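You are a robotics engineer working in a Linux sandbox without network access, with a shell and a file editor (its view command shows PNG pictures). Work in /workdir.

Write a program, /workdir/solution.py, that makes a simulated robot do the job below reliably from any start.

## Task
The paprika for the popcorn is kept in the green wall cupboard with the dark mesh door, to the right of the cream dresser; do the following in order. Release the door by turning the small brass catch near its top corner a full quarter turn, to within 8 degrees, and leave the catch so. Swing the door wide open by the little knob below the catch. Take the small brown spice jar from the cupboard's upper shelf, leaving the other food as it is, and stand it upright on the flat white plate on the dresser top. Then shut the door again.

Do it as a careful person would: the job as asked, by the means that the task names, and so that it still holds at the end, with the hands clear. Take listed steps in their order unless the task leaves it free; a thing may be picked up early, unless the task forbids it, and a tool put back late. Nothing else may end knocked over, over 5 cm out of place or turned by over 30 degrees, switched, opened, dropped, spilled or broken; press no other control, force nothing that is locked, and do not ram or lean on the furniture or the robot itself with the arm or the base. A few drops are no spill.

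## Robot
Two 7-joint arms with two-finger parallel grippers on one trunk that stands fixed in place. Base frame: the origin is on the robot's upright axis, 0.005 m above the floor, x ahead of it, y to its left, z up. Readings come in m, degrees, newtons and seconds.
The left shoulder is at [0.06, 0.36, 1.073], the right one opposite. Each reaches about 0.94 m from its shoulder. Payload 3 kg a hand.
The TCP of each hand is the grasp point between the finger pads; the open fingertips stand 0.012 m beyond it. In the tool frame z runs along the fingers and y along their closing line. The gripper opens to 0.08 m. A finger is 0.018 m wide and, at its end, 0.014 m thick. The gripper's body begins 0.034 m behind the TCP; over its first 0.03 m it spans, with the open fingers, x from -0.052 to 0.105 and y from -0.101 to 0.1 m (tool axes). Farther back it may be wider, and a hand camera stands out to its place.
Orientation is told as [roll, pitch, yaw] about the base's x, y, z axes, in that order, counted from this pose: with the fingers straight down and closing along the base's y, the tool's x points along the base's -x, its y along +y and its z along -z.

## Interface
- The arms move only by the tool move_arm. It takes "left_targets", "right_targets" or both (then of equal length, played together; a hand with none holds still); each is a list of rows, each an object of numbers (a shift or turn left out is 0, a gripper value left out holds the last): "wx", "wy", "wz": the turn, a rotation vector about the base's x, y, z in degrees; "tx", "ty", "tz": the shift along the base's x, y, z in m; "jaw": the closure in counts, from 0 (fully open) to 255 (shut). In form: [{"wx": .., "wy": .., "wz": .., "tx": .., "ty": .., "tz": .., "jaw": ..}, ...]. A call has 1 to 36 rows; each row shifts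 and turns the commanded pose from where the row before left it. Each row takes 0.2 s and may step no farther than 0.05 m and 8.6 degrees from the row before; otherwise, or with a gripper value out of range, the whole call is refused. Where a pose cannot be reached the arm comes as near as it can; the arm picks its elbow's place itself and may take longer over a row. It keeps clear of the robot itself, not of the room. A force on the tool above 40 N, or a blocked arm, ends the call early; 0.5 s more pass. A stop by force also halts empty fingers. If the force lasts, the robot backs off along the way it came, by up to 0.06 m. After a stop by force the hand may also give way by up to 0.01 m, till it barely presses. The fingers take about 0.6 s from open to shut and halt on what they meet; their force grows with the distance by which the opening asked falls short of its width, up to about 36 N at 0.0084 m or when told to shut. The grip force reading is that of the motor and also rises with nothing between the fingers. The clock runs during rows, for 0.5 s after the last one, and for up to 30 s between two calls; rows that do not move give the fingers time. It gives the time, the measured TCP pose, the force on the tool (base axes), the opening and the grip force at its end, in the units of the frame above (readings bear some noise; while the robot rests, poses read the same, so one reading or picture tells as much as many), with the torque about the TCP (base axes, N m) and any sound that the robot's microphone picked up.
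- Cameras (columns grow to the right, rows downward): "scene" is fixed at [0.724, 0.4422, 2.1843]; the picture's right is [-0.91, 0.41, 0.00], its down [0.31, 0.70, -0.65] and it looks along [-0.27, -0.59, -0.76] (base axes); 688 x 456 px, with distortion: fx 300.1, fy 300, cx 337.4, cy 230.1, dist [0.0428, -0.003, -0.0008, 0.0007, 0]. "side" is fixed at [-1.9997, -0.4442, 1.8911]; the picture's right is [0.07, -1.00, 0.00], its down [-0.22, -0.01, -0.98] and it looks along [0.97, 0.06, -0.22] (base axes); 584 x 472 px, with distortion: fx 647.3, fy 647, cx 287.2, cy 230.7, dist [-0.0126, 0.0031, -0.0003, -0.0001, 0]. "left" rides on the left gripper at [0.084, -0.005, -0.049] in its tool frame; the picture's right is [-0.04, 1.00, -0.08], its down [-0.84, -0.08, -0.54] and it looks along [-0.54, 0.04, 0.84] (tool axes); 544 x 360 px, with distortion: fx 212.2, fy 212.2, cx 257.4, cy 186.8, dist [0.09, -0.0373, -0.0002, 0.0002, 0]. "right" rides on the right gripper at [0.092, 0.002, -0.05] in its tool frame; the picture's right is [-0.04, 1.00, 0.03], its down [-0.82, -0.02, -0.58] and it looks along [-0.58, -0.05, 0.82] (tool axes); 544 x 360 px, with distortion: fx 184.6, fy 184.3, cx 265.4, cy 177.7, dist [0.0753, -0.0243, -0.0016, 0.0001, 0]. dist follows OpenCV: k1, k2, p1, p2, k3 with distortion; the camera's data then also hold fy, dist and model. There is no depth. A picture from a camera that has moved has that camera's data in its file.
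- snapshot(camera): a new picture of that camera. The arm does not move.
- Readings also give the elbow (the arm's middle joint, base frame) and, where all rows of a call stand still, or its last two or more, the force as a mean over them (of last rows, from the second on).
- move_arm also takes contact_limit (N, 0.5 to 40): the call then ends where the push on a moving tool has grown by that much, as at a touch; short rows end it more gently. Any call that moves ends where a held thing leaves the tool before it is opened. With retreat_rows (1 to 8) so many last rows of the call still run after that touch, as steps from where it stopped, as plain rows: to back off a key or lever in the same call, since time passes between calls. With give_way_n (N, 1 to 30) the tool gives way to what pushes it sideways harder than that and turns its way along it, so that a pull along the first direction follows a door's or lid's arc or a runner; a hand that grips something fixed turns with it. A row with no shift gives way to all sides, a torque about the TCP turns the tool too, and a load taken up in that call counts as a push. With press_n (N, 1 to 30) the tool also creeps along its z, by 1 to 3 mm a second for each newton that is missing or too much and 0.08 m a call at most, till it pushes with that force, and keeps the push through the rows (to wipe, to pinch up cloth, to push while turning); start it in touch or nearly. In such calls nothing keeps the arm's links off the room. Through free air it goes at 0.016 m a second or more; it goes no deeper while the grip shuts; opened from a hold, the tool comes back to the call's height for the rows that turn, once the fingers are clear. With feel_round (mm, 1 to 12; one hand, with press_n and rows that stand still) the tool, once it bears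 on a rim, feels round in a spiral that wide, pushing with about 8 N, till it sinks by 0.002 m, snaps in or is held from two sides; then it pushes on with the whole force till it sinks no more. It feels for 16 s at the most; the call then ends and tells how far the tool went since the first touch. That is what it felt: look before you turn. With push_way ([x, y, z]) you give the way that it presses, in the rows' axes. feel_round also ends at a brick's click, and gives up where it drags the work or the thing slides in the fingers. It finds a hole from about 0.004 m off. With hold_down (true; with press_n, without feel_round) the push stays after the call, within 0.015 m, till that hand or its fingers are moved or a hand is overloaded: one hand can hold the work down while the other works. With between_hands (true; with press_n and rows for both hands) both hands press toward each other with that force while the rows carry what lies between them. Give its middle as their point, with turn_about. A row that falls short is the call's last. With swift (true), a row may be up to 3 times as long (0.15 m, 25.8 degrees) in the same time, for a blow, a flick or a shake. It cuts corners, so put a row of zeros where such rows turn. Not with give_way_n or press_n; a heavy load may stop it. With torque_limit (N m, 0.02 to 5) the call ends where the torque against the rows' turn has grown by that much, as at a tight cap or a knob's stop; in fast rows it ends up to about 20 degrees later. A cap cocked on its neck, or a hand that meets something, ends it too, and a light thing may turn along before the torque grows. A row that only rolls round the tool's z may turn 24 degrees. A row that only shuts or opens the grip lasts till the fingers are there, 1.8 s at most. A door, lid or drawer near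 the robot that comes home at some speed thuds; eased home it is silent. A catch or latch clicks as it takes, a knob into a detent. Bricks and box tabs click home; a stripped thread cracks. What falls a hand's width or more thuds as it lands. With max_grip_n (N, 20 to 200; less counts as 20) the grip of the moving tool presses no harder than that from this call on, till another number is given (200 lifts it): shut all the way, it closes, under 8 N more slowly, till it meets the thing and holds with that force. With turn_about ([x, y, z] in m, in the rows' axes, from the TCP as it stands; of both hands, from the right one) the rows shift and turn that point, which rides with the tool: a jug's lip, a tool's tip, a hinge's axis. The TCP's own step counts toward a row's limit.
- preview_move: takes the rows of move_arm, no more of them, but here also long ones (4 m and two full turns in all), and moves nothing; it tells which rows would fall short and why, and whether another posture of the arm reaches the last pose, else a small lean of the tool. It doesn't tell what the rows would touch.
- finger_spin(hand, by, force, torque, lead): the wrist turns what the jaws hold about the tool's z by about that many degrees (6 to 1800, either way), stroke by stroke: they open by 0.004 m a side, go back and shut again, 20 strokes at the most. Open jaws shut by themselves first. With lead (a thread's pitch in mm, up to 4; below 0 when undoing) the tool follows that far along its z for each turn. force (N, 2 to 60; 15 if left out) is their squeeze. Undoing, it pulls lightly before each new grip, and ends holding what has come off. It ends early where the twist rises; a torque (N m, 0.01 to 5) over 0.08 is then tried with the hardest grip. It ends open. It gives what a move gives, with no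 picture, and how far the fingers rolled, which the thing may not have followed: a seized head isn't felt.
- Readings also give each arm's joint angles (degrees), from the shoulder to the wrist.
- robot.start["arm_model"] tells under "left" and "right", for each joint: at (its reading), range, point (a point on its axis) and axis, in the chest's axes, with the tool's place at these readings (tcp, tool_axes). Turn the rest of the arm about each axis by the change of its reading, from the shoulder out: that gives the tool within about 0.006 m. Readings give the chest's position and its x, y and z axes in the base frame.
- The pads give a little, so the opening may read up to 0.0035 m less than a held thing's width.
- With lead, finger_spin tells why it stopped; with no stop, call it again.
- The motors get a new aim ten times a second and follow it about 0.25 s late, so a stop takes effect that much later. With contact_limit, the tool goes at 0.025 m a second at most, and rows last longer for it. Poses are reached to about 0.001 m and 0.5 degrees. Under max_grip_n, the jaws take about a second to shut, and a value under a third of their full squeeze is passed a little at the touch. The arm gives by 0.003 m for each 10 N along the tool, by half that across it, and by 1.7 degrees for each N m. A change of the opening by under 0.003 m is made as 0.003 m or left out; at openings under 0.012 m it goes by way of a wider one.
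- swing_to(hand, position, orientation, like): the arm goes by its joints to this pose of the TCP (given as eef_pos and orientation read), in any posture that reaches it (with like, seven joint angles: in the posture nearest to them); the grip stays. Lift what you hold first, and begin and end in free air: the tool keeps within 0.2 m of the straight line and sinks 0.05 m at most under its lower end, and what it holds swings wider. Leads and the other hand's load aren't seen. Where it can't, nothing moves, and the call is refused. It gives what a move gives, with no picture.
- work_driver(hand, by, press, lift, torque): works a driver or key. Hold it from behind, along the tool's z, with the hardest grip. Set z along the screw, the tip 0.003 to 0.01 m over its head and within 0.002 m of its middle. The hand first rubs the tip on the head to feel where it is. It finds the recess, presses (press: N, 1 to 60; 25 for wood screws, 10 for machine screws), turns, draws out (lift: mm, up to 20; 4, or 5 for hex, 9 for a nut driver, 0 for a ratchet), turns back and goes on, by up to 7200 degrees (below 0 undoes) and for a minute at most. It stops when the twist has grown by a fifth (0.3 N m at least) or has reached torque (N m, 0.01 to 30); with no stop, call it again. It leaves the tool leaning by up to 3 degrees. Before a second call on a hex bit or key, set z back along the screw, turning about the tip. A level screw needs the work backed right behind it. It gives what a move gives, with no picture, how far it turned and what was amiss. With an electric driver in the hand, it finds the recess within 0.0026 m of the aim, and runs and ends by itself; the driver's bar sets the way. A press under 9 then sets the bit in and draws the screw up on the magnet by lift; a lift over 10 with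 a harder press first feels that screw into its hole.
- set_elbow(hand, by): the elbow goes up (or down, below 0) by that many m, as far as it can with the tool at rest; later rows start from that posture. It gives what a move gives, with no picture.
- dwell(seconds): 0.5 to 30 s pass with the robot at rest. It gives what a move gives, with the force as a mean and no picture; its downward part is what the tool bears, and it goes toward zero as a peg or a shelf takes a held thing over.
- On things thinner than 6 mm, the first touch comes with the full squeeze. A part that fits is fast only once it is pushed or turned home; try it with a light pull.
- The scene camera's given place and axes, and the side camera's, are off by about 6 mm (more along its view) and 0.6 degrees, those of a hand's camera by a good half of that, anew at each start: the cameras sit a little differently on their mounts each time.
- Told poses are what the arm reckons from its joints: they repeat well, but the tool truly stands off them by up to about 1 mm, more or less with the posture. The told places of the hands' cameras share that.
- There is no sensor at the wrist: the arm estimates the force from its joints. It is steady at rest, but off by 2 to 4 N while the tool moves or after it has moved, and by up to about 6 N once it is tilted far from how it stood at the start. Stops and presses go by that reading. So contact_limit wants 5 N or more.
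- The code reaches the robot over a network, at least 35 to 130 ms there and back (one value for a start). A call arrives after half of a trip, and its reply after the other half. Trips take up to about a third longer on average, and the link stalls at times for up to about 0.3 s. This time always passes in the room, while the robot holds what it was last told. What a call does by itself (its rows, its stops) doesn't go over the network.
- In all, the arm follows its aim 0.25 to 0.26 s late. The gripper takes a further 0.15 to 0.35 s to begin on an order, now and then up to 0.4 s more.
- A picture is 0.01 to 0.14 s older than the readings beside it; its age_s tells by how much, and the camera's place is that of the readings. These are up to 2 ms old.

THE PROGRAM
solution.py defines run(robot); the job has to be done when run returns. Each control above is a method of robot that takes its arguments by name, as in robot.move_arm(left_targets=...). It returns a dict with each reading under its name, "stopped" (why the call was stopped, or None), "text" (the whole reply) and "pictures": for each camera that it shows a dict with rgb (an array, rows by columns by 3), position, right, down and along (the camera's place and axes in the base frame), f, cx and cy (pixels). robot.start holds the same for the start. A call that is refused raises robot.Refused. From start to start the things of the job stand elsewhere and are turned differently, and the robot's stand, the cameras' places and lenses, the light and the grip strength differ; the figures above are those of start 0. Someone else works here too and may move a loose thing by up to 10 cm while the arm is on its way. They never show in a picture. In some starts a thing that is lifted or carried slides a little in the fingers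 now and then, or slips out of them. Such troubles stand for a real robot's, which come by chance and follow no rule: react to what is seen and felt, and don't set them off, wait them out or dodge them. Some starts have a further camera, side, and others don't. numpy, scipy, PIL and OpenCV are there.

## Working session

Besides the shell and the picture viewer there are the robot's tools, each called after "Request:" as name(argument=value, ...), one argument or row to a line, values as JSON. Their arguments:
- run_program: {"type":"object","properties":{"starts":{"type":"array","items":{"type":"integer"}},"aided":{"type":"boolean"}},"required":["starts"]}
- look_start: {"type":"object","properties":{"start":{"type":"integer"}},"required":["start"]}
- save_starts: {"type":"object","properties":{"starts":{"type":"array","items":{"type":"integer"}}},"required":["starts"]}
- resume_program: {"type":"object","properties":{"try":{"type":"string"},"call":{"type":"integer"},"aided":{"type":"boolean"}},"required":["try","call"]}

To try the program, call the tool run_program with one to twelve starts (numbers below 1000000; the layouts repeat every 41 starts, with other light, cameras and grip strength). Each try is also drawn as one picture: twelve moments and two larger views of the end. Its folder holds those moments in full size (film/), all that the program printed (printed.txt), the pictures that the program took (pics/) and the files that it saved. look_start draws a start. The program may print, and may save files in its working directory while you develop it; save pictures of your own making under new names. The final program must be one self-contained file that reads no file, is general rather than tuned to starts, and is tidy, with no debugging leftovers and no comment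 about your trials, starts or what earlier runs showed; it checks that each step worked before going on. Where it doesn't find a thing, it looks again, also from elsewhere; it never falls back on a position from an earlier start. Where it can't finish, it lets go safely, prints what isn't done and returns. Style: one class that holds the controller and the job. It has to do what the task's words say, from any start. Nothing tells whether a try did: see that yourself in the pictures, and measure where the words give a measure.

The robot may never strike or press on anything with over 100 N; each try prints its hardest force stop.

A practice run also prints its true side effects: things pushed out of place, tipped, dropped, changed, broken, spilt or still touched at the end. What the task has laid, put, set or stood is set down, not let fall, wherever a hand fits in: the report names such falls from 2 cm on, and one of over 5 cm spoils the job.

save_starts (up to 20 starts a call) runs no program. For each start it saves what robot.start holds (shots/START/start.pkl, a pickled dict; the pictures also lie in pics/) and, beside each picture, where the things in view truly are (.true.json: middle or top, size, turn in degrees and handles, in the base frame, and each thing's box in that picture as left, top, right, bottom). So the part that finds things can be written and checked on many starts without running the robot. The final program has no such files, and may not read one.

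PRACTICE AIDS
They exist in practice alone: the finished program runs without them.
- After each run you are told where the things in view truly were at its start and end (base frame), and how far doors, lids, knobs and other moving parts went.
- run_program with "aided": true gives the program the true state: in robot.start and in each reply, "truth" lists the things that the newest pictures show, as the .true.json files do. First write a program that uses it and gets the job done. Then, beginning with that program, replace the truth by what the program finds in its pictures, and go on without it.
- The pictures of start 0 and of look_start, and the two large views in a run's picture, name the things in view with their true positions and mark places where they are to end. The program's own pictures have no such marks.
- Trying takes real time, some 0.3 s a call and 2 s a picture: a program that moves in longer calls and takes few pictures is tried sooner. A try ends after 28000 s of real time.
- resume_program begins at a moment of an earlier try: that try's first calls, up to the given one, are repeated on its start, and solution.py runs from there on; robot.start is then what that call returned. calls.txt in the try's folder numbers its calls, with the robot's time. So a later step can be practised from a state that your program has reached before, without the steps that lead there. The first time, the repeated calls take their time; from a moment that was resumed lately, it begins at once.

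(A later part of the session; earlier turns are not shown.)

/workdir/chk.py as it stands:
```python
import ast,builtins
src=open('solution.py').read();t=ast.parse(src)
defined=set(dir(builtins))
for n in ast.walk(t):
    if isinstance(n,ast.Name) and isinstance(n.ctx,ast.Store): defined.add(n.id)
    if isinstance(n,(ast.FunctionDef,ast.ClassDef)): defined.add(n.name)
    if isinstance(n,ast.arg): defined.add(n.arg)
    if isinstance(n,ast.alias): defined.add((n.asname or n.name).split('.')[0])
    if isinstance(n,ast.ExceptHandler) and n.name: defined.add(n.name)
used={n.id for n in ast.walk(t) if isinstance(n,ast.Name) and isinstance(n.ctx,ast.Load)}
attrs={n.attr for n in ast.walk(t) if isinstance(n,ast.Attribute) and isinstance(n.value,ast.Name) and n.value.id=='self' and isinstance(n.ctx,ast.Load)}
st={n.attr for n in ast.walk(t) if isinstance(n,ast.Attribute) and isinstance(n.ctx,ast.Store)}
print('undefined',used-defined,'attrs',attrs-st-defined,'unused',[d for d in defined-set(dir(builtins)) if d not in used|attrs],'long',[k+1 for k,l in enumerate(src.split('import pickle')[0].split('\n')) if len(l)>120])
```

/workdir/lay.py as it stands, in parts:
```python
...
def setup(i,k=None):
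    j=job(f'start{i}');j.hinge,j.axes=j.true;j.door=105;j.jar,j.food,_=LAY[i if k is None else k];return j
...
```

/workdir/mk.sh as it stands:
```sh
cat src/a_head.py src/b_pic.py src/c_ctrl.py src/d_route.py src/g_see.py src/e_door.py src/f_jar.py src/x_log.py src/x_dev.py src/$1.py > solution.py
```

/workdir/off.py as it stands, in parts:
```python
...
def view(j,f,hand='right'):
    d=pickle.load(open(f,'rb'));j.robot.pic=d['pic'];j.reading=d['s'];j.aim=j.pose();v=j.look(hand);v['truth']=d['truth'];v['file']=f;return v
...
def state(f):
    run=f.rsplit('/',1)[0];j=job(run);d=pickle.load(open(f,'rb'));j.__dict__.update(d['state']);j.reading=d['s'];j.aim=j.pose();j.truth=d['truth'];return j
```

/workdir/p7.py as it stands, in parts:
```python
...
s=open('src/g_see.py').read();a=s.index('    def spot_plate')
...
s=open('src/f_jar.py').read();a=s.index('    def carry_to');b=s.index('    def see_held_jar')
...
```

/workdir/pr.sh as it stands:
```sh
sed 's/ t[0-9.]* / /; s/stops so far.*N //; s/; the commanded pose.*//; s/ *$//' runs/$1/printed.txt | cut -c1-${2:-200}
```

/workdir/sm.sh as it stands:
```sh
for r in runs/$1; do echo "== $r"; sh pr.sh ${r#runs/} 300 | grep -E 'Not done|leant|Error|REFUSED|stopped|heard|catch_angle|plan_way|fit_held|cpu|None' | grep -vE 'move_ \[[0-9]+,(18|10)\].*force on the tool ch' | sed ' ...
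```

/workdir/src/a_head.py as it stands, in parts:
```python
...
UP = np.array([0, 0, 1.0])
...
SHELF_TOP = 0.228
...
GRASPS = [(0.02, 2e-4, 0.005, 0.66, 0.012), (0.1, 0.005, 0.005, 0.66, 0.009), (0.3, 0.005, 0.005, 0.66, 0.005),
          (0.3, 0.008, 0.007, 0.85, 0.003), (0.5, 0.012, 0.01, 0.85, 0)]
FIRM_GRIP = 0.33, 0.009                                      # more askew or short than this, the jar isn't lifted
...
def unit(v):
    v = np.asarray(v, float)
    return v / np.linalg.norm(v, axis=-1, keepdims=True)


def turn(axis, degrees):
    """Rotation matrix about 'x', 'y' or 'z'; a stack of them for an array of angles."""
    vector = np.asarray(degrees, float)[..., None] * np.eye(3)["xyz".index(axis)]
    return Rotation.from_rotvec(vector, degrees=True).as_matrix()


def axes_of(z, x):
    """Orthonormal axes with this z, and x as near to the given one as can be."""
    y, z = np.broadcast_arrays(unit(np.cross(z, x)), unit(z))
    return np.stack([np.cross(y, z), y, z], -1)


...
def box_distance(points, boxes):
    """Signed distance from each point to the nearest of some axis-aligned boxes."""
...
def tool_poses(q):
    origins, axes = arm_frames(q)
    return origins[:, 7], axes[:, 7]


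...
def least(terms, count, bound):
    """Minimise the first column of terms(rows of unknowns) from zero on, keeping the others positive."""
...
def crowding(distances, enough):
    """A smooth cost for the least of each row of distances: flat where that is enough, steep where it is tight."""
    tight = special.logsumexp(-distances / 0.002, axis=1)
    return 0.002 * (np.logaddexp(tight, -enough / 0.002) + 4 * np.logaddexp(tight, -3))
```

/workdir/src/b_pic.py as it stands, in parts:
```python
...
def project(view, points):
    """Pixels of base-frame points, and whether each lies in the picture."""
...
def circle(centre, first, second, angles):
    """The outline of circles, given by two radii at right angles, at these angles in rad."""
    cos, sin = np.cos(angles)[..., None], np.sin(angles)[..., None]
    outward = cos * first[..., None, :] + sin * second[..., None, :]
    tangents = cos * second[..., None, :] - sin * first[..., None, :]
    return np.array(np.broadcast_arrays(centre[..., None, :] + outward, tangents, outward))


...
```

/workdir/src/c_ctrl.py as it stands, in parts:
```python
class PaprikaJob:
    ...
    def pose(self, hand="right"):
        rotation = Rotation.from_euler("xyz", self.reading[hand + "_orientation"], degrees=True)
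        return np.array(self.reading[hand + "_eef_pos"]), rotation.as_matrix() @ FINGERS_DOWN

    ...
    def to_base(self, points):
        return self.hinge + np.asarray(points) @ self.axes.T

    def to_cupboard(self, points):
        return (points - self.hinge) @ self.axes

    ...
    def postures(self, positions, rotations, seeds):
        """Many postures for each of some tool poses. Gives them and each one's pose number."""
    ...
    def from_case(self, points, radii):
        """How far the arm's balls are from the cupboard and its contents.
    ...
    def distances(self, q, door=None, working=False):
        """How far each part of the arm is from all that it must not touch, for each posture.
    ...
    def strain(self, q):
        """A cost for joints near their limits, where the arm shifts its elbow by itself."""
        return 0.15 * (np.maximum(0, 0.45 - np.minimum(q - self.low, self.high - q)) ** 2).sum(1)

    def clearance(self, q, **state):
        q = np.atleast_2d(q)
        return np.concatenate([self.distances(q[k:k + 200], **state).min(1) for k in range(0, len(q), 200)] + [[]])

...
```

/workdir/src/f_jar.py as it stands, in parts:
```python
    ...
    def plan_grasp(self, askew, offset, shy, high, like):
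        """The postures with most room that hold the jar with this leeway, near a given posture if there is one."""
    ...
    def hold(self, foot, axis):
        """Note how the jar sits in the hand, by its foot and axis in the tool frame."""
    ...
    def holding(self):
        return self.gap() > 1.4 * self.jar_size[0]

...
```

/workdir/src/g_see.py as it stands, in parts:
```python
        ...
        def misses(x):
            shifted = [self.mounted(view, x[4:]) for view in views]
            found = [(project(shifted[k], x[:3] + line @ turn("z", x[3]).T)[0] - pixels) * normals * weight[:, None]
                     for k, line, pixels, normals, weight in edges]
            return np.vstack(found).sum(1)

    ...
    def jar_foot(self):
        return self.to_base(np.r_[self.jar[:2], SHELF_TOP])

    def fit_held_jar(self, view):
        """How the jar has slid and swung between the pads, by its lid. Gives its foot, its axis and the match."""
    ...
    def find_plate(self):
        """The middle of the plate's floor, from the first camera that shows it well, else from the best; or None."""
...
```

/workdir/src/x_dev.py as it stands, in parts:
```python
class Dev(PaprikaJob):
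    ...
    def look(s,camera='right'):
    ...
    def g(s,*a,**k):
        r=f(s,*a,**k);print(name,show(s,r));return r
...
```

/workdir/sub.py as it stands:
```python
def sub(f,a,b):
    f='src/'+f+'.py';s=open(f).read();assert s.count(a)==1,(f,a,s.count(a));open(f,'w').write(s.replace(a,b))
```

View /workdir/runs/026_start19/film.png

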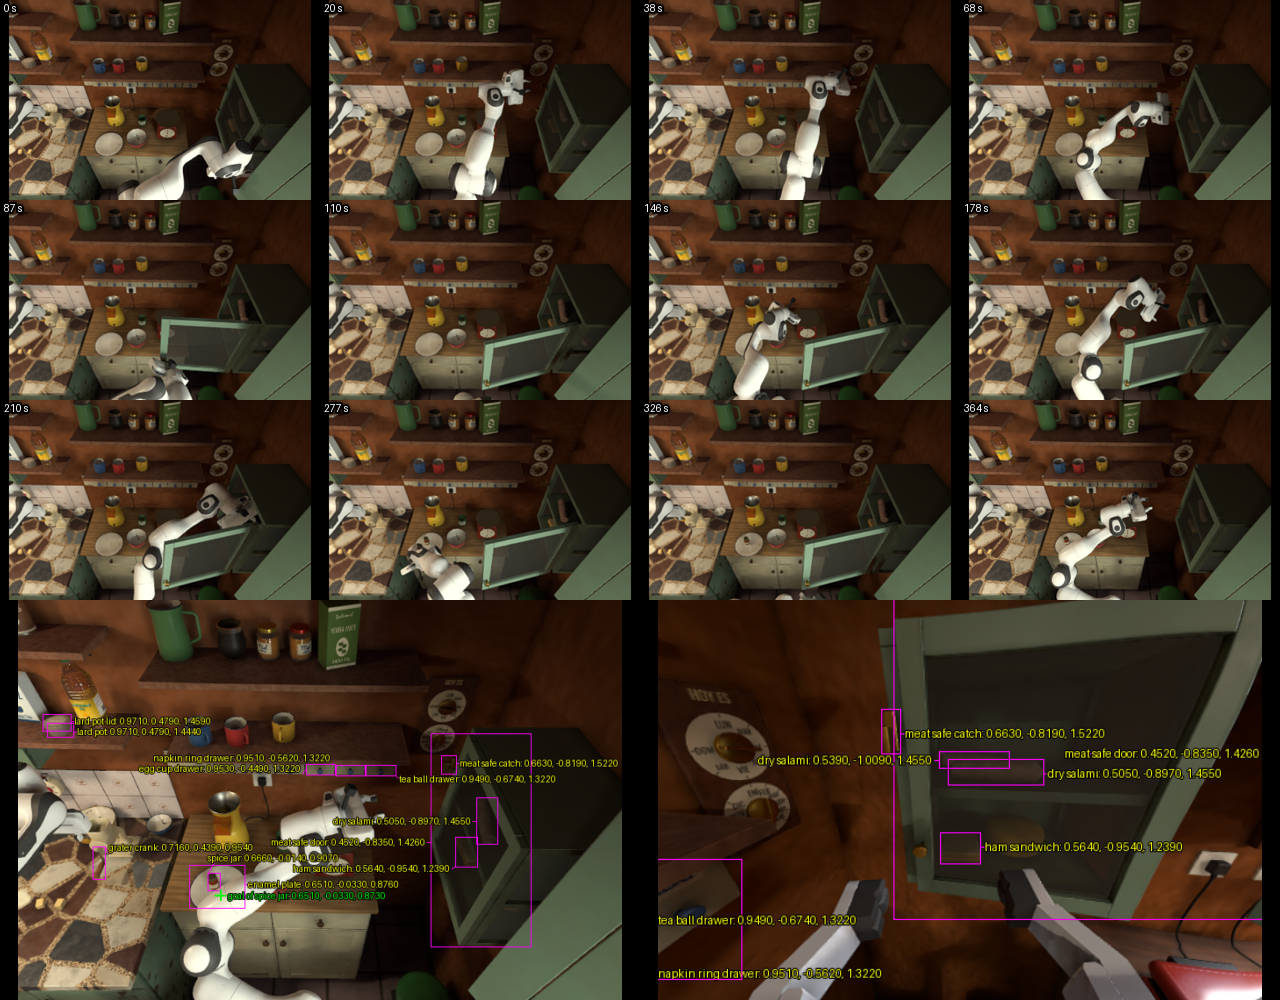

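```bash
cd /workdir && export OMP_NUM_THREADS=1 OPENBLAS_NUM_THREADS=1 && cat > e1.py <<'E'
from sub import sub
sub('f_jar','''            position, rotation = self.pose()
            foot = (self.jar_foot() - position) @ rotation
            short = foot @ unit(np.cross(rotation[2], [0, 1, 0]))
            firm = np.less([abs(rotation[2, 1]), short], FIRM_GRIP).all()
''','''            position, rotation = self.pose()
            ahead = unit(np.cross(rotation[2], [0, 1, 0]))
            short, level = (self.jar_foot() - position) @ np.c_[rotation @ ahead, -UP]
            firm = np.less([abs(rotation[2, 1]), short], FIRM_GRIP).all()
''')
sub('f_jar','''                axis = unit(np.clip(rotation[2], [-1, -0.25, -1], [1, 0.25, 1]))
                self.hold(foot, axis)
''','''                axis = unit(np.clip(rotation[2], [-1, -PAD_SKEW, -1], [1, PAD_SKEW, 1]))
                self.hold(short * ahead - level * axis, axis)
''')
sub('a_head','''SHELF_RANGE =''','''PAD_SKEW = 0.22                                              # the pads square up a jar that is more askew
SHELF_RANGE =''')
sub('f_jar','''        """Note how far the jar has slid in the fingers, and how it leans if it has swung far."""
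        foot, axis, match = self.fit_held_jar(self.look())
        slid = self.held[0] + (foot - self.held[0]) @ axis * axis
        if match > 0.4 and axis @ self.held[1] < np.cos(np.radians(12)):
            self.hold((foot + slid) / 2, unit(axis + self.held[1]))
        elif match > 0.4:
            self.hold(slid, self.held[1])
''','''        """Note how far the jar has slid in the fingers. Its swing shows less surely, and counts half."""
        foot, axis, match = self.fit_held_jar(self.look())
        if match > 0.4:
            slid = self.held[0] + (foot - self.held[0]) @ axis * axis
            self.hold((foot + slid) / 2, unit(axis + self.held[1]))
''')
sub('f_jar','''            seen = self.find_plate()
            return self.holding() and seen is not None and np.linalg.norm(seen - plate) < 0.03
''','''            seen = self.find_plate()
            if not self.holding() or seen is None or np.linalg.norm(seen - plate) > 0.03:
                return False
            plate[:] = (plate + seen) / 2
            return True
''')
sub('g_see','''        self.dbg=edges,misses(fit)
''','')
sub('g_see','''        self.dbg=red,match
''','')
sub('g_see','''        self.dbg=taken
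''','')
sub('x_dev','spot_jar=lambda s,r:np.round(s.dbg,2)','spot_jar=lambda s,r:r')
sub('a_head','''    [[-.022, -.01, .0078], [-.043, -.01, .0078], [0, 0, -1]], [[-.022, -.01, -.0078], [-.043, -.01, -.0078], [0, 0, 1]],
''','''    [[-.022, -.01, .0078], [-.043, -.01, .0078], [0, 0, -1]],
    [[-.022, -.01, -.0078], [-.043, -.01, -.0078], [0, 0, 1]],
''')
sub('c_ctrl','''            nearest = np.min([nearest, self.from_case(local, radii), *[box_distance(*part) - radii for part in parts]], 0)
''','''            outside = np.min([box_distance(*part) for part in parts], 0) - radii
            nearest = np.min([nearest, outside, self.from_case(local, radii)], 0)
''')
sub('g_see','''        points = cells + np.array([[0, 0, 0], [0, 0, .02], [-.014, 0, .02], [.014, 0, .02], [0, -.008, .032]])[:, None, None]
''','''        ball = np.array([[0, 0, 0], [0, 0, .02], [-.014, 0, .02], [.014, 0, .02], [0, -.008, .032]])
        points = cells + ball[:, None, None]
''')
E
python e1.py && sh mk.sh x_t6 && python chk.py
```

```text
undefined set() attrs set() unused ['run', '__init__', '_', '__getattr__'] long [111]
```

Request:
run_program(
  starts=[88,89,92,100,94,97],
  aided=true,
)

```text
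start 88: the program ran to its end; ended at 345 s after 128 calls; force stops 0; side effects: none; picture: runs/027_start88/film.png
truly, at the start (base frame, m): meat safe catch middle [0.574, -0.827, 1.493], turned to -0.0 degrees (shut 0.0, open 90.0); meat safe door middle [0.377, -0.825, 1.412], turned to 0.0 degrees (shut 0.0, open 105.0); spice jar middle [0.215, -0.921, 1.458], turned -137.0 degrees; enamel plate middle [0.695, 0.043, 0.863], turned -6.0 degrees; cheese wheel middle [0.314, -0.947, 1.243], turned 157.0 degrees; dry salami middle [0.417, -0.924, 1.442], turned 176.0 degrees; grater crank middle [0.759, 0.419, 0.94], turned to 0.0 degrees (shut 0.0, open 360.0); ham sandwich middle [0.478, -0.953, 1.226]
truly, at the end (base frame, m): meat safe catch middle [0.589, -0.828, 1.508], turned to 90.0 degrees (shut 0.0, open 90.0); meat safe door middle [0.377, -0.825, 1.412], turned to -0.0 degrees (shut 0.0, open 105.0); spice jar middle [0.218, -1.008, 1.458], turned -134.0 degrees; enamel plate middle [0.695, 0.043, 0.863], turned -6.0 degrees; dry salami middle [0.417, -0.924, 1.442], turned 176.0 degrees; dry salami middle [0.466, -0.999, 1.442], turned -175.0 degrees; grater crank middle [0.759, 0.419, 0.94], turned to 0.0 degrees (shut 0.0, open 360.0); ham sandwich middle [0.478, -0.953, 1.226]; tea ball drawer middle [0.887, -0.711, 1.309], slid to 0.0 (shut 0.0, open 0.122); cheese wheel middle [0.314, -0.947, 1.243], turned 157.0 degrees
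truly, parts that move: meat safe catch turns from 0 (shut) to 90 (open) degrees: -0 at the start, -0 to 90 on the way, 90 at the end; meat safe door turns from 0 (shut) to 105 (open) degrees: 0 at the start, 0 to 105 on the way, -0 at the end; grater crank turns from 0 (shut) to 360 (open) degrees: 0 at the start, 0 to 0 on the way, 0 at the end; dial scale pan slides from 0 (shut) to 30 (open) mm: 0 at the start, 0 to 0 on the way, 0 at the end; tea ball drawer slides from 0 (shut) to 122 (open) mm: 0 at the start, 0 to 0 on the way, 0 at the end; napkin ring drawer slides from 0 (shut) to 122 (open) mm: 0 at the start, 0 to 0 on the way, 0 at the end; calendar weekday dial turns from 0 (shut) to 270 (open) degrees: 107.8 at the start, 107.8 to 107.8 on the way, 107.8 at the end; calendar month dial turns from 0 (shut) to 308 (open) degrees: 303.3 at the start, 303.3 to 303.3 on the way, 303.3 at the end

start 89: the program ran to its end; ended at 406 s after 154 calls; force stops 0; side effects: none; picture: runs/027_start89/film.png
truly, at the start (base frame, m): meat safe catch middle [0.728, -0.688, 1.506], turned to -0.0 degrees (shut 0.0, open 90.0); meat safe door middle [0.536, -0.728, 1.425], turned to 0.0 degrees (shut 0.0, open 105.0); spice jar middle [0.466, -0.933, 1.471], turned 157.0 degrees; enamel plate middle [0.663, 0.188, 0.876], turned 6.0 degrees; sandwich press lid middle [0.011, -0.765, 0.949], turned to -0.0 degrees (shut 0.0, open 100.0); grater crank middle [0.645, 0.568, 0.953], turned to 0.0 degrees (shut 0.0, open 360.0); mould drawer middle [0.942, 0.165, 1.322], slid to 0.0 (shut 0.0, open 0.122); enamel mug middle [0.913, 0.133, 1.446], turned -134.0 degrees; left shutter middle [0.047, -0.887, 1.656], turned to 154.4 degrees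 (shut 0.0, open 170.0); lard pot middle [0.893, 0.639, 1.443], turned -84.0 degrees
truly, at the end (base frame, m): meat safe catch middle [0.743, -0.686, 1.521], turned to 90.0 degrees (shut 0.0, open 90.0); meat safe door middle [0.536, -0.728, 1.425], turned to -0.0 degrees (shut 0.0, open 105.0); spice jar middle [0.658, 0.191, 0.907], turned -127.0 degrees; enamel plate middle [0.663, 0.188, 0.876], turned 6.0 degrees; dry salami middle [0.631, -0.78, 1.455], turned -170.0 degrees; dry salami middle [0.615, -0.881, 1.455], turned -160.0 degrees; grater crank middle [0.645, 0.568, 0.953], turned to 0.0 degrees (shut 0.0, open 360.0); ham sandwich middle [0.661, -0.832, 1.239]; mould drawer middle [0.942, 0.165, 1.322], slid to 0.0 (shut 0.0, open 0.122); napkin ring drawer middle [0.998, -0.397, 1.322], slid to 0.0 (shut 0.0, open 0.122); enamel mug middle [0.913, 0.133, 1.446], turned -134.0 degrees; tea ball drawer middle [1.01, -0.509, 1.322], slid to 0.0 (shut 0.0, open 0.122); lard pot middle [0.893, 0.639, 1.443], turned -84.0 degrees
truly, parts that move: meat safe catch turns from 0 (shut) to 90 (open) degrees: -0 at the start, -0 to 90 on the way, 90 at the end; meat safe door turns from 0 (shut) to 105 (open) degrees: 0 at the start, 0 to 105 on the way, -0 at the end; sandwich press lid turns from 0 (shut) to 100 (open) degrees: -0 at the start, -0 to -0 on the way, -0 at the end; grater crank turns from 0 (shut) to 360 (open) degrees: 0 at the start, 0 to 0 on the way, 0 at the end; mould drawer slides from 0 (shut) to 122 (open) mm: 0 at the start, 0 to 0 on the way, 0 at the end; left shutter turns from 0 (shut) to 170 (open) degrees: 154.4 at the start, 154.4 to 154.4 on the way, 154.4 at the end; tea ball drawer slides from 0 (shut) to 122 (open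) mm: 0 at the start, 0 to 0 on the way, 0 at the end; napkin ring drawer slides from 0 (shut) to 122 (open) mm: 0 at the start, 0 to 0 on the way, 0 at the end

start 92: the program ran to its end; ended at 437 s after 192 calls; force stops 0; side effects: none; picture: runs/027_start92/film.png
truly, at the start (base frame, m): meat safe catch middle [0.608, -0.809, 1.495], turned to -0.0 degrees (shut 0.0, open 90.0); meat safe door middle [0.411, -0.815, 1.415], turned to 0.0 degrees (shut 0.0, open 105.0); spice jar middle [0.317, -0.988, 1.464], turned 125.0 degrees; enamel plate middle [0.663, 0.107, 0.865], turned -4.0 degrees; cheese wheel middle [0.308, -0.917, 1.249], turned 156.0 degrees; grater crank middle [0.746, 0.442, 0.943], turned to 0.0 degrees (shut 0.0, open 360.0); dry salami middle [0.443, -0.918, 1.445], turned 176.0 degrees
truly, at the end (base frame, m): meat safe catch middle [0.623, -0.811, 1.51], turned to 90.0 degrees (shut 0.0, open 90.0); meat safe door middle [0.411, -0.815, 1.415], turned to 0.0 degrees (shut 0.0, open 105.0); spice jar middle [0.663, 0.107, 0.9], turned -131.0 degrees; enamel plate middle [0.663, 0.107, 0.865], turned -4.0 degrees; dry salami middle [0.443, -0.918, 1.445], turned 176.0 degrees; dry salami middle [0.489, -0.993, 1.445], turned 176.0 degrees; grater crank middle [0.746, 0.442, 0.943], turned to 0.0 degrees (shut 0.0, open 360.0); ham sandwich middle [0.516, -0.94, 1.228]; napkin ring drawer middle [0.925, -0.57, 1.311], slid to 0.0 (shut 0.0, open 0.122); tea ball drawer middle [0.917, -0.683, 1.311], slid to 0.0 (shut 0.0, open 0.122); cheese wheel middle [0.308, -0.917, 1.249], turned 156.0 degrees; egg cup drawer middle [0.934, -0.458, 1.311], slid to 0.0 (shut 0.0, open 0.122)
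truly, parts that move: meat safe catch turns from 0 (shut) to 90 (open) degrees: -0 at the start, -0 to 90 on the way, 90 at the end; meat safe door turns from 0 (shut) to 105 (open) degrees: 0 at the start, 0 to 105 on the way, 0 at the end; grater crank turns from 0 (shut) to 360 (open) degrees: 0 at the start, 0 to 0 on the way, 0 at the end; dial scale pan slides from 0 (shut) to 30 (open) mm: 0 at the start, 0 to 0 on the way, 0 at the end; tea ball drawer slides from 0 (shut) to 122 (open) mm: 0 at the start, 0 to 0 on the way, 0 at the end; napkin ring drawer slides from 0 (shut) to 122 (open) mm: 0 at the start, 0 to 0 on the way, 0 at the end; egg cup drawer slides from 0 (shut) to 122 (open) mm: 0 at the start, 0 to 0 on the way, 0 at the end; calendar weekday dial turns from 0 (shut) to 270 (open) degrees: 177.4 at the start, 177.4 to 177.4 on the way, 177.4 at the end

start 100: the program ran to its end; ended at 346 s after 134 calls; force stops 0; side effects: none; picture: runs/027_start100/film.png
truly, at the start (base frame, m): meat safe catch middle [0.581, -0.869, 1.496], turned to -0.0 degrees (shut 0.0, open 90.0); meat safe door middle [0.385, -0.874, 1.415], turned to 0.0 degrees (shut 0.0, open 105.0); spice jar middle [0.29, -1.064, 1.466], turned -128.0 degrees; enamel plate middle [0.677, 0.004, 0.866], turned -5.0 degrees; cheese wheel middle [0.327, -0.971, 1.248], turned 124.0 degrees; grater crank middle [0.729, 0.381, 0.943], turned to 0.0 degrees (shut 0.0, open 360.0); lard pot middle [0.986, 0.405, 1.433], turned -95.0 degrees; lard pot lid middle [0.986, 0.405, 1.449], turned -95.0 degrees
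truly, at the end (base frame, m): meat safe catch middle [0.597, -0.87, 1.511], turned to 90.0 degrees (shut 0.0, open 90.0); meat safe door middle [0.385, -0.874, 1.415], turned to -0.0 degrees (shut 0.0, open 105.0); spice jar middle [0.226, -1.034, 1.466], turned -124.0 degrees; enamel plate middle [0.677, 0.004, 0.866], turned -5.0 degrees; dry salami middle [0.441, -0.981, 1.444], turned 168.0 degrees; grater crank middle [0.729, 0.381, 0.943], turned to 0.0 degrees (shut 0.0, open 360.0); dry salami middle [0.492, -1.059, 1.444], turned 176.0 degrees; ham sandwich middle [0.489, -0.999, 1.229]; cheese wheel middle [0.327, -0.971, 1.248], turned 124.0 degrees; tea ball drawer middle [0.891, -0.745, 1.312], slid to 0.0 (shut 0.0, open 0.122); napkin ring drawer middle [0.9, -0.632, 1.312], slid to 0.0 (shut 0.0, open 0.122); lard pot middle [0.986, 0.405, 1.433], turned -95.0 degrees; lard pot lid middle [0.986, 0.405, 1.449], turned -95.0 degrees
truly, parts that move: meat safe catch turns from 0 (shut) to 90 (open) degrees: -0 at the start, -0 to 90 on the way, 90 at the end; meat safe door turns from 0 (shut) to 105 (open) degrees: 0 at the start, 0 to 105 on the way, -0 at the end; grater crank turns from 0 (shut) to 360 (open) degrees: 0 at the start, 0 to 0 on the way, 0 at the end; dial scale pan slides from 0 (shut) to 30 (open) mm: 0 at the start, 0 to 0 on the way, 0 at the end; tea ball drawer slides from 0 (shut) to 122 (open) mm: 0 at the start, 0 to 0 on the way, 0 at the end; napkin ring drawer slides from 0 (shut) to 122 (open) mm: 0 at the start, 0 to 0 on the way, 0 at the end; calendar weekday dial turns from 0 (shut) to 270 (open) degrees: 45 at the start, 45 to 45 on the way, 45 at the end; egg cup drawer slides from 0 (shut) to 122 (open) mm: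 0 at the start, 0 to 0 on the way, 0 at the end

start 94: the program ran to its end; ended at 374 s after 144 calls; force stops 0; side effects: none; picture: runs/027_start94/film.png
truly, at the start (base frame, m): meat safe catch middle [0.606, -0.805, 1.491], turned to -0.0 degrees (shut 0.0, open 90.0); meat safe door middle [0.411, -0.83, 1.411], turned to 0.0 degrees (shut 0.0, open 105.0); spice jar middle [0.314, -0.908, 1.456], turned -161.0 degrees; enamel plate middle [0.608, 0.073, 0.861], turned 1.0 degrees; lard pot middle [0.873, 0.505, 1.429], turned -89.0 degrees; lard pot lid middle [0.873, 0.505, 1.444], turned -89.0 degrees; cheese wheel middle [0.37, -0.948, 1.242], turned 151.0 degrees; grater crank middle [0.62, 0.454, 0.939], turned to 0.0 degrees (shut 0.0, open 360.0); sunflower oil bottle middle [0.896, 0.38, 1.548], turned -89.0 degrees
truly, at the end (base frame, m): meat safe catch middle [0.621, -0.805, 1.507], turned to 90.0 degrees (shut 0.0, open 90.0); meat safe door middle [0.411, -0.83, 1.411], turned to 0.0 degrees (shut 0.0, open 105.0); spice jar middle [0.613, 0.081, 0.892], turned -57.0 degrees; enamel plate middle [0.608, 0.073, 0.861], turned 1.0 degrees; dry salami middle [0.537, -0.906, 1.441], turned 163.0 degrees; lard pot middle [0.873, 0.505, 1.429], turned -89.0 degrees; lard pot lid middle [0.873, 0.505, 1.444], turned -89.0 degrees; grater crank middle [0.62, 0.454, 0.939], turned to 0.0 degrees (shut 0.0, open 360.0); sunflower oil bottle middle [0.896, 0.38, 1.548], turned -89.0 degrees; dry salami middle [0.506, -1.007, 1.441], turned -178.0 degrees; ham sandwich middle [0.528, -0.944, 1.224]; cheese wheel middle [0.37, -0.948, 1.242], turned 151.0 degrees; tea ball drawer middle [0.9, -0.648, 1.307],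 slid to 0.0 (shut 0.0, open 0.122); napkin ring drawer middle [0.898, -0.536, 1.307], slid to 0.0 (shut 0.0, open 0.122)
truly, parts that move: meat safe catch turns from 0 (shut) to 90 (open) degrees: -0 at the start, -0 to 90 on the way, 90 at the end; meat safe door turns from 0 (shut) to 105 (open) degrees: 0 at the start, 0 to 105 on the way, 0 at the end; grater crank turns from 0 (shut) to 360 (open) degrees: 0 at the start, 0 to 0 on the way, 0 at the end; dial scale pan slides from 0 (shut) to 30 (open) mm: 0 at the start, 0 to 0 on the way, 0 at the end; tea ball drawer slides from 0 (shut) to 122 (open) mm: 0 at the start, 0 to 0 on the way, 0 at the end; napkin ring drawer slides from 0 (shut) to 122 (open) mm: 0 at the start, 0 to 0 on the way, 0 at the end; calendar weekday dial turns from 0 (shut) to 270 (open) degrees: 224.2 at the start, 224.2 to 224.2 on the way, 224.2 at the end; calendar month dial turns from 0 (shut) to 308 (open) degrees: 62.4 at the start, 62.4 to 62.4 on the way, 62.4 at the end

start 97: the program ran to its end; ended at 376 s after 137 calls; force stops 1, the hardest at 40 N; side effects: none; picture: runs/027_start97/film.png
truly, at the start (base frame, m): meat safe catch middle [0.611, -0.799, 1.502], turned to -0.0 degrees (shut 0.0, open 90.0); meat safe door middle [0.416, -0.823, 1.422], turned to 0.0 degrees (shut 0.0, open 105.0); spice jar middle [0.276, -0.886, 1.468], turned -34.0 degrees; enamel plate middle [0.591, 0.061, 0.872], turned 179.0 degrees; lard pot middle [0.891, 0.508, 1.44], turned -89.0 degrees; grater crank middle [0.638, 0.459, 0.95], turned to 0.0 degrees (shut 0.0, open 360.0); lard pot lid middle [0.891, 0.508, 1.455], turned -89.0 degrees; cheese wheel middle [0.38, -0.959, 1.255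], turned 172.0 degrees; sunflower oil bottle middle [0.913, 0.383, 1.559], turned -89.0 degrees
truly, at the end (base frame, m): meat safe catch middle [0.626, -0.799, 1.518], turned to 90.0 degrees (shut 0.0, open 90.0); meat safe door middle [0.416, -0.823, 1.422], turned to -0.0 degrees (shut 0.0, open 105.0); spice jar middle [0.553, 0.102, 0.904], turned 61.0 degrees; enamel plate middle [0.59, 0.063, 0.872], turned 178.0 degrees; dry salami middle [0.515, -0.907, 1.451], turned 171.0 degrees; lard pot middle [0.891, 0.508, 1.44], turned -89.0 degrees; grater crank middle [0.638, 0.459, 0.95], turned to 0.0 degrees (shut 0.0, open 360.0); lard pot lid middle [0.891, 0.508, 1.455], turned -89.0 degrees; dry salami middle [0.446, -0.975, 1.451], turned 157.0 degrees; ham sandwich middle [0.532, -0.937, 1.235]; sunflower oil bottle middle [0.913, 0.383, 1.559], turned -89.0 degrees; cheese wheel middle [0.38, -0.959, 1.255], turned 172.0 degrees; tea ball drawer middle [0.907, -0.646, 1.318], slid to 0.0 (shut 0.0, open 0.122); napkin ring drawer middle [0.906, -0.533, 1.318], slid to 0.0 (shut 0.0, open 0.122)
truly, parts that move: meat safe catch turns from 0 (shut) to 90 (open) degrees: -0 at the start, -0 to 90 on the way, 90 at the end; meat safe door turns from 0 (shut) to 105 (open) degrees: 0 at the start, 0 to 105 on the way, -0 at the end; grater crank turns from 0 (shut) to 360 (open) degrees: 0 at the start, 0 to 0 on the way, 0 at the end; dial scale pan slides from 0 (shut) to 30 (open) mm: 0 at the start, 0 to 0 on the way, 0 at the end; tea ball drawer slides from 0 (shut) to 122 (open) mm: 0 at the start, 0 to 0 on the way, 0 at the end; napkin ring drawer slides from 0 (shut) to 122 (open) mm: 0 at the start, 0 to 0 on the way, 0 at the end; calendar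 weekday dial turns from 0 (shut) to 270 (open) degrees: 99.6 at the start, 99.6 to 99.6 on the way, 99.6 at the end; egg cup drawer slides from 0 (shut) to 122 (open) mm: 0 at the start, 0 to 0 on the way, 0 at the end
```

```bash
cd /workdir && sh sm.sh '027_*'; sh pr.sh 027_start97 170 | sed -n '/plan_way_in/,$p' | sed 's/ \[90.0, 105.0\]//' | sed -n '22,70p'
```

```text
== runs/027_start100
ca [-2. 0.95];ca [89. 0.93];pw 0.0133 [ 0.9118 -0.1 -0.3982];pw 0.0133 [ 0.9118 -0.1 -0.3982];pw 0.0137 [ 0.912 -0.1 -0.3978];spot_jar None;Not done: stand the jar on the plate (the arm can't reach the jar without touching the cupboard).;ca [89. 0.9];cpu 39.150675377;
== runs/027_start88
ca [-2. 0.96];ca [87. 0.91];pw 0.0075 [ 0.9239 -0.3 -0.2375];pw 0.0076 [ 0.9274 -0.3 -0.2236];Not done: stand the jar on the plate (the arm can't reach the jar without touching the cupboard).; 119 move_ [14,18] F[0,19.2,-8.1] g0.0258 [90.0, -0.0] heard: click;ca [85. 0.88];cpu 54.108226066;
== runs/027_start89
ca [-3. 0.94];ca [93. 0.89];pw 0.0102 [ 0.8515 -0.3 -0.4301];pw 0.0102 [ 0.8515 -0.3 -0.4301];pw 0.0102 [ 0.8509 -0.3 -0.4313];pw 0.0105 [ 0.8494 -0.3 -0.4341];fit_held_jar 0.61 foot [-0.0092 -0.0103 0.007 ] swing 13; 116 move_ [11,5] F[-1.1,-1.7,1.6] g0.0391 [90.0, 105.0] stopped in row 4 force;ca [84. 0.85];cpu 45.830451507;
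== runs/027_start92
ca [-1. 0.94];ca [88. 0.93];pw 0.0080 [ 0.9141 0.1003 -0.3929];pw 0.0080 [ 0.9141 0.1003 -0.3928];pw 0.0080 [ 0.913 0.1004 -0.3955];pw 0.0080 [ 0.9123 0.1006 -0.3969];fit_held_jar 0.67 foot [-0.0023 -0.0063 -0.0078] swing 9; 146 move_ [36,5] F[-1.4,-2.6,-0.2] g0.0429 [90.0, 105.0] stopped in row 35 force;ca [84. 0.82];cpu 54.451683233;
== runs/027_start94
ca [1. 0.95];ca [89. 0.95];pw 0.0296 [ 0.9334 0.002 -0.3587];pw 0.0293 [ 0.9367 -0.005 -0.3502];pw 0.0294 [ 0.9347 -0.0006 -0.3554];pw 0.0294 [ 0.935 0.0003 -0.3546];fit_held_jar 0.59 foot [-0.0039 0. 0.0041] swing 2; 103 move_ [8,5] F[0.2,-4.1,-2.1] g0.0376 [90.0, 105.0] stopped in row 3 force;ca [90. 0.93];cpu 34.19238779;
== runs/027_start97
ca [-1. 0.92];ca [88. 0.88];pw 0.0138 [ 0.9308 -0.1 -0.3517];pw 0.0141 [ 0.9303 -0.1 -0.3529];pw 0.0126 [ 0.9462 -0.02 -0.3229];pw 0.0128 [ 0.9455 -0.02 -0.3251];fit_held_jar 0.64 foot [-0.0039 -0.0023 -0.0006] swing 4; 94 move_ [12,5] F[1.7,2.8,1.3] g0.0391 [90.0, 105.0] stopped in row 4 force;ca [88. 0.83];cpu 39.678494965;
plan_way_in 0.0126 [ 0.9462 -0.02   -0.3229]
  72 move_ [4,12] p[0.3092,-0.8473,1.484] q[1,46,-95,56,-24,102,-109] F[-0.2,2.1,0.0] T[-0.17,-0.02,0.2] g0.08
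true jar [ 0.055  -0.0708  0.2661] [-0.0046 -0.0254  0.0468] 0
fit_jar [ 0.0549 -0.0691  0.0203  0.7723]
plan_way_in 0.0128 [ 0.9455 -0.02   -0.3251]
  74 move_ [1,12] p[0.3022,-0.8589,1.4852] q[-1,46,-94,55,-23,101,-110] F[-0.1,2,0.1] T[-0.13,-0.19,0.3] g0.08
  75 move_ [1,12] p[0.2935,-0.8703,1.4874] q[-4,46,-93,53,-23,101,-111] F[-1.7,2.8,0.8] T[-0.18,-0.34,0.26] g0.08
  76 move_ [1,12] p[0.2807,-0.8828,1.4795] q[-6,45,-91,52,-22,101,-113] F[-1.7,1.3,1.6] T[-0.05,-0.31,0.21] g0.08
  77 move_ [3,200] p[0.2807,-0.8828,1.4798] q[-6,45,-91,52,-22,101,-113] F[-1.7,1.3,1.1] T[-0.11,-0.22,0.2] g0.0391
  78 move_ [1,12] p[0.2808,-0.883,1.4845] q[-8,45,-90,50,-22,102,-114] F[-1.4,2.6,-1.0] T[-0.21,-0.24,0.23] g0.0391
  79 move_ [1,12] p[0.289,-0.8666,1.4911] q[-5,46,-92,52,-25,103,-113] F[-1.5,0.3,-2.2] T[-0.27,-0.01,0.18] g0.0391
  80 move_ [5,12] p[0.3098,-0.7925,1.501] q[6,47,-100,56,-26,110,-111] F[-0.3,1.1,-0.3] T[-0.15,-0.21,0.06] g0.0391
  81 set_e [0.006262691758979196] p[0.3099,-0.7921,1.5012] q[6,46,-98,56,-27,110,-110] F[-0.2,1.6,-0.4] T[-0.16,-0.13,0.07] g0.0391
  82 move_ [3,12] p[0.3256,-0.7507,1.5018] q[14,47,-101,60,-29,112,-109] F[-1.5,-1,0.3] T[-0.16,-0.24,0.05] g0.0391
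spot_plate 0.87 [0.5869 0.0683 0.8688]
find_way 1.4
  84 move_ [24] p[0.6086,-0.3909,1.3489] q[76,53,-98,85,-24,91,-89] F[0.5,1.2,-3.0] T[-0.25,-0.14,-0.01] g0.0391
  85 move_ [9] p[0.6264,-0.1643,1.2501] q[99,56,-92,95,-22,77,-81] F[2.1,1.7,-0.9] T[0,-0.18,-0.23] g0.0391
  86 set_e [0.013619352131181591] p[0.6264,-0.1643,1.2503] q[99,54,-91,94,-24,77,-80] F[1.2,0.9,-0.3] T[0.06,-0.07,-0.12] g0.0391
  87 move_ [11] p[0.5836,0.0719,1.0089] q[102,63,-67,90,-17,66,-75] F[0.9,2.3,-1.0] T[-0.12,-0.01,-0.34] g0.0391
spot_plate 0.89 [0.5922 0.0693 0.8677]
true jar [ 0.3786  0.879  -0.2049] [-0.0096  0.0003  0.0088] 0
fit_held_jar 0.64 foot [-0.0039 -0.0023 -0.0006] swing 4
  90 move_ [3] p[0.5862,0.0725,0.9713] q[100,66,-65,89,-17,66,-73] F[1.2,2.3,-0.8] T[-0.02,0.03,-0.33] g0.0391
  91 move_ [3,8] p[0.5859,0.0728,0.9511] q[99,67,-63,88,-17,65,-72] F[2.6,1.6,1.0] T[0.14,0.15,-0.26] g0.0391
spot_plate 0.83 [0.5927 0.0692 0.8629]
  93 move_ [36,5] p[0.5861,0.0723,0.9161] q[98,70,-62,87,-15,64,-70] F[1.8,2.4,1.5] T[0.03,0.02,-0.21] g0.0391
  94 move_ [12,5] p[0.586,0.0723,0.9161] q[98,70,-62,87,-15,64,-70] F[1.7,2.8,1.3] T[0.03,0.02,-0.22] g0.0391 stopped in row 4 (right hand): the force on th
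spot_plate 0.91 [0.5903 0.0642 0.8647]
  96 move_ [3,200] p[0.586,0.0722,0.9161] q[98,70,-62,87,-15,64,-70] F[1.8,2.7,0.6] T[0.04,0,-0.21] g0.08
  97 move_ [9] p[0.5412,0.121,0.9674] q[102,67,-62,82,-16,74,-72] F[3.2,0.9,-0.8] T[0.01,0.05,-0.44] g0.08
fit_jar [0.3826 0.8769 0.0201 0.801 ]
spot_jar [0.3826 0.8769 0.0201]
  99 move_ [3,200] p[0.5416,0.1213,0.9671] q[101,67,-62,82,-16,74,-72] F[2.1,1,-1.1] T[0.02,-0.06,-0.37] g0.08
  100 move_ [3,200] p[0.5416,0.1213,0.9672] q[101,67,-62,82,-16,74,-72] F[2,0.9,-1.2] T[0.01,-0.06,-0.36] g0.055
find_way 10.3
  101 move_ [26] p[0.4994,0.0973,0.9586] q[80,49,-48,75,22,94,-72] F[0.6,0.5,0.9] T[-0.1,-0.04,-0.09] g0.055 (the readings are from after the stop)
find_way 9.8
  102 move_ [24] p[0.2976,0.0386,1.2325] q[64,16,-25,82,41,138,-99] F[1.5,0.7,1.0] T[-0.09,-0.23,-0.1] g0.055 stops so far: 1, the hardest at 40 N
  103 move_ [24] p[0.0865,0.0808,1.087] q[74,2,-6,120,40,100,-56] F[-1.3,1.4,0.4] T[-0.18,-0.23,0.09] g0.055 stops so far: 1, the hardest at 40 N
  104 move_ [24] p[0.243,-0.1256,1.1459] q[49,3,-17,122,30,139,-51] F[-1.9,0.2,-0.9] T[-0.06,-0.15,0.01] g0.055 stops so far: 1, the hardest at 40 N
  105 move_ [25] p[0.2911,-0.0993,1.0858] q[54,18,3,108,-15,137,-77] F[0.1,0.4,-0.5] T[-0.01,-0.09,0.08] g0.055 stops so far: 1, the hardest at 40 N
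  106 move_ [24] p[0.3056,-0.256,1.1151] q[50,1,8,144,-49,136,-21] F[-1.5,3,0.6] T[0.28,-0.05,0.11] g0.055 stops so far: 1, the hardest at 40 N
  107 move_ [24] p[0.1464,-0.2102,0.956] q[54,16,10,142,-5,116,18] F[0.2,-0.1,-1.3] T[-0.06,-0.18,0.06] g0.055 stops so far: 1, the hardest at 40 N
  108 move_ [24] p[0.3265,-0.0623,0.9573] q[28,23,20,111,-1,106,-78] F[0.9,1.3,-0.8] T[-0.17,-0.16,0.08] g0.055 stops so far: 1, the hardest at 40 N
  109 move_ [25] p[0.0821,0.043,0.9806] q[33,21,31,126,43,100,-54] F[-0.3,1.3,0.6] T[-0.13,-0.3,0.26] g0.055 stops so far: 1, the hardest at 40 N
  110 move_ [27] p[0.1416,-0.1413,0.9803] q[26,24,49,132,-9,123,-70] F[1.3,1.5,-0.8] T[-0.07,-0.15,-0.06] g0.055 stops so far: 1, the hardest at 40 N
  111 move_ [26] p[0.2907,-0.1301,1.1725] q[6,-35,48,131,-16,100,-108] F[0.3,2.1,-0.1] T[-0.25,-0.02,-0.07] g0.055 stops so far: 1, the hardest at 40 N
  112 move_ [24] p[0.2939,-0.1302,1.2357] q[-33,-31,47,113,32,132,-69] F[-1.1,0.8,-0.6] T[-0.08,-0.26,-0.19] g0.055 stops so far: 1, the hardest at 40 N
```

```bash
cd /workdir && export OMP_NUM_THREADS=1 OPENBLAS_NUM_THREADS=1 && cat > q18.py <<'E'
from lay import *
def plan_push(j,lo,top):
    radius,height=j.jar[2:];jar=j.jar
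    def terms(q,side):
        p,R=tool_poses(q);p,R=j.to_cupboard(p),j.axes.T@R
        tip=p+R@[0,side*.048,.005];u=jar[:2]-tip[:,:2];d=np.linalg.norm(u,axis=1);a=np.arctan2(u[:,1],u[:,0])
        return np.c_[crowding(j.distances(q),.024)+j.strain(q),radius+.014-d,.03*(a-np.radians(lo)),.03*(2-a),top-(tip[:,2]-SHELF_TOP)]
    yaw,pitch,roll=j.rng.uniform([-70,-10,-60],[50,45,60],(1500,3)).T
    rot=j.axes@turn('z',yaw)@turn('x',pitch)@axes_of([0,-1,0],[0,0,1])@turn('z',roll)
    mid=j.to_base(np.r_[jar[:2]+[.015,.01],SHELF_TOP+height])
    j.jar=None;q=j.postures(mid-.01*rot[:,:,2],rot,4)[0];q=q[np.argsort(-j.clearance(q))];j.jar=jar;out=[]
    while len(q) and len(out)<24:
        for side in(1,-1):
            c,cost=least(lambda ch:terms(q[0]+ch,side),7,1.);out.append((cost,q[0]+c,side))
        q=q[np.abs(q-q[0]).max(1)>.6]
    return sorted(out,key=lambda g:g[0])
C=[(10,.06,-.225),(7,.058,-.169),(6,.056,-.21),(18,.05,-.18),(13,.055,-.174),(9,.15,-.244)]
if __name__=='__main__':
  for i,x,y in C[int(sys.argv[1])::2]:
    j=setup(i);j.jar=np.r_[x,y,j.jar[2:]]
    print(i,x,y,'grasp',[round(max([j.clearance(q)[0] for q in j.plan_grasp(*s[:4],None)[:4]]+[-.05]),4) for s in GRASPS[2:]])
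    for lo,top in((-10,.05),(-30,.05),(-30,.07),(-50,.06)):
        cost,q,side=plan_push(j,lo,top)[0];p,R=tool_poses(q);R=j.axes.T@R[0];p=j.to_cupboard(p[0]);tip=p+R@[0,side*.048,.005]
        print('   ',lo,top,f'{j.clearance(q)[0]:.4f}',np.degrees(q).round(),'z',R[:,2].round(2),'roll',R[2,1].round(2),side,tip-np.r_[x,y,SHELF_TOP])
E
python q18.py 0 > /tmp/a.txt & python q18.py 1 > /tmp/b.txt; wait; cat /tmp/a.txt /tmp/b.txt
```

```text
10 0.06 -0.225 grasp [np.float64(-0.0176), np.float64(-0.0163), np.float64(-0.0092)]
    -10 0.05 -0.0091 [ -15.   63. -118.   73.   58.   53.   72.] z [-0.26 -0.91 -0.34] roll 0.84 -1 [-0.031  0.005  0.034]
    -30 0.05 0.0136 [  37.  -35. -100.  133. -141.   85.  -75.] z [-0.34 -0.94  0.  ] roll 0.41 -1 [-0.032  0.017 -0.373]
    -30 0.07 0.0192 [  9.  74. -92. 127. -71.  12. -34.] z [-0.49 -0.87  0.03] roll 0.02 -1 [-0.031  0.018 -0.36 ]
    -50 0.06 0.0193 [ 13.  73. -88. 125. -34.  31. -69.] z [-0.71 -0.71  0.02] roll 0.06 -1 [-0.023  0.028 -0.355]
6 0.056 -0.21 grasp [np.float64(-0.013), np.float64(-0.0126), np.float64(-0.0064)]
    -10 0.05 0.0100 [  -2.   62.  -91.  134.  -40.  -18. -101.] z [-0.28 -0.88 -0.39] roll 0.34 -1 [-0.033  0.006 -0.403]
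    -30 0.05 0.0099 [  20.  -74.  -94.  121. -108.   29.  -21.] z [ 0.51 -0.63 -0.58] roll -0.69 -1 [-0.021 -0.027 -0.359]
    -30 0.07 -0.0097 [ -10.   54. -111.   73.   29.   51. -116.] z [-0.4  -0.86 -0.32] roll -0.57 1 [-0.025  0.014  0.057]
    -50 0.06 0.0022 [ -13.   67. -124.   80.   61.   55.   65.] z [-0.29 -0.9  -0.34] roll 0.8 -1 [-0.021  0.025  0.035]
13 0.055 -0.174 grasp [np.float64(-0.015), np.float64(-0.0129), np.float64(-0.0072)]
    -10 0.05 -0.0105 [ -11.   72. -129.   63.   63.   57.   86.] z [-0.32 -0.93 -0.19] roll 0.89 -1 [-0.031  0.005  0.041]
    -30 0.05 0.0163 [  19.   73.  -80.  117.   97.   -7. -176.] z [-0.22 -0.96 -0.18] roll -0.37 -1 [-0.031  0.018 -0.315]
    -30 0.07 -0.0113 [   0.   62. -112.   67.   21.   44.  -95.] z [-0.44 -0.9  -0.06] roll -0.69 1 [-0.027  0.015  0.041]
    -50 0.06 0.0200 [ 24.  57. -84. 120.  -9.  32. -91.] z [-0.57 -0.68 -0.46] roll -0.06 -1 [-0.023  0.028 -0.381]
7 0.058 -0.169 grasp [np.float64(-0.0016), np.float64(0.0003), np.float64(0.0074)]
    -10 0.05 -0.0055 [  -7.   67. -129.   59.   50.   74. -118.] z [-0.47 -0.81 -0.35] roll -0.53 1 [-0.03   0.005  0.05 ]
    -30 0.05 0.0192 [ 10.  74. -78.  85. -17.  85. -83.] z [-0.95 -0.3  -0.02] roll 0.05 -1 [ 0.014 -0.031 -0.358]
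    -30 0.07 -0.0004 [  -6.   69. -130.   61.   51.   74. -118.] z [-0.47 -0.81 -0.35] roll -0.53 1 [-0.027  0.016  0.05 ]
    -50 0.06 0.0122 [ 12.  74. -52. 104. -45.  75. -81.] z [-0.78 -0.57  0.28] roll 0.62 -1 [-0.022  0.026 -0.593]
18 0.05 -0.18 grasp [np.float64(-0.0072), np.float64(-0.0066), np.float64(0.0014)]
    -10 0.05 0.0071 [  -0.   86.  -98.  121.  -69.   -6. -105.] z [-0.41 -0.91 -0.01] roll 0.97 -1 [-0.036  0.006 -0.397]
    -30 0.05 -0.0059 [ -4.  37. -94.  77. -40.  40. -59.] z [-0.56 -0.83  0.03] roll -0.75 1 [-0.029  0.017  0.05 ]
    -30 0.07 -0.0050 [ -3.  37. -95.  78. -49.  40. -48.] z [-0.57 -0.81  0.14] roll -0.79 1 [-0.029  0.017  0.062]
    -50 0.06 0.0198 [  8.  71. -84. 124. -55.  35. -49.] z [-0.69 -0.71  0.15] roll 0.03 -1 [-0.023  0.028 -0.369]
9 0.15 -0.244 grasp [np.float64(-0.0139), np.float64(-0.0126), np.float64(-0.0098)]
    -10 0.05 -0.0038 [ -10.   74. -129.   65.  112.   64. -192.] z [ 0.37 -0.86 -0.34] roll -0.09 1 [-0.033  0.006  0.048]
    -30 0.05 0.0004 [ -10.   75. -130.   66.  114.   63. -180.] z [ 0.39 -0.87 -0.29] roll -0.3 1 [-0.029  0.017  0.05 ]
    -30 0.07 0.0027 [ -10.   76. -131.   67.  115.   63. -194.] z [ 0.38 -0.88 -0.29] roll -0.06 1 [-0.029  0.017  0.062]
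    -50 0.06 0.0031 [  -9.   75. -131.   67.  116.   61. -171.] z [ 0.4  -0.88 -0.25] roll -0.45 1 [-0.022  0.026  0.053]
```

```bash
cd /workdir && export OMP_NUM_THREADS=1 OPENBLAS_NUM_THREADS=1 && cat > q19.py <<'E'
from off import *
fs=sys.argv[1:];out=[]
for f in fs:
    j=state(f);v=view(j,f);im=cv2.resize((255*(v['rgb'][:,:,::-1]/255.)**.5).astype(np.uint8),None,fx=2.5,fy=2.5,interpolation=cv2.INTER_CUBIC)
    L=[([0,-.02,.228],[.42,-.02,.228]),([0,-.02,.213],[.42,-.02,.213]),([.011,-.05,.228],[.011,-.29,.228]),([.025,-.02,.0],[.025,-.02,.42]),([.025,-.052,.228],[.025,-.052,.42]),([.011,-.29,.228],[.4,-.29,.228]),([0,-.02,.423],[.42,-.02,.423]),([.011,-.05,.423],[.011,-.29,.423])]
    for a,b in L:
        px,seen=project(v,j.to_base(np.linspace(a,b,25)))
        for p in px[seen]: cv2.circle(im,((p+.5)*2.5-.5).round().astype(int).tolist(),1,(0,0,255),-1)
    out.append(im)
cv2.imwrite('v/a.png',np.vstack(out))
E
ls runs/026_start19/ | tr '\n' ' '; python q19.py $(ls runs/026_start19/snap*S.pkl | head -1) $(ls runs/026_start19/snap*J.pkl | sed -n 2p)
```

```text
calls.txt film film.png log.pkl pics printed.txt snap00V.pkl snap01V.pkl snap02C.pkl snap03C.pkl snap04A.pkl snap05A.pkl snap06S.pkl snap07S.pkl snap08J.pkl snap09J.pkl snap10J.pkl snap11P.pkl snap12P.pkl snap13H.pkl snap14P.pkl snap15P.pkl snap16E.pkl snap17A.pkl snap18A.pkl snap19W.pkl solution.py 
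```

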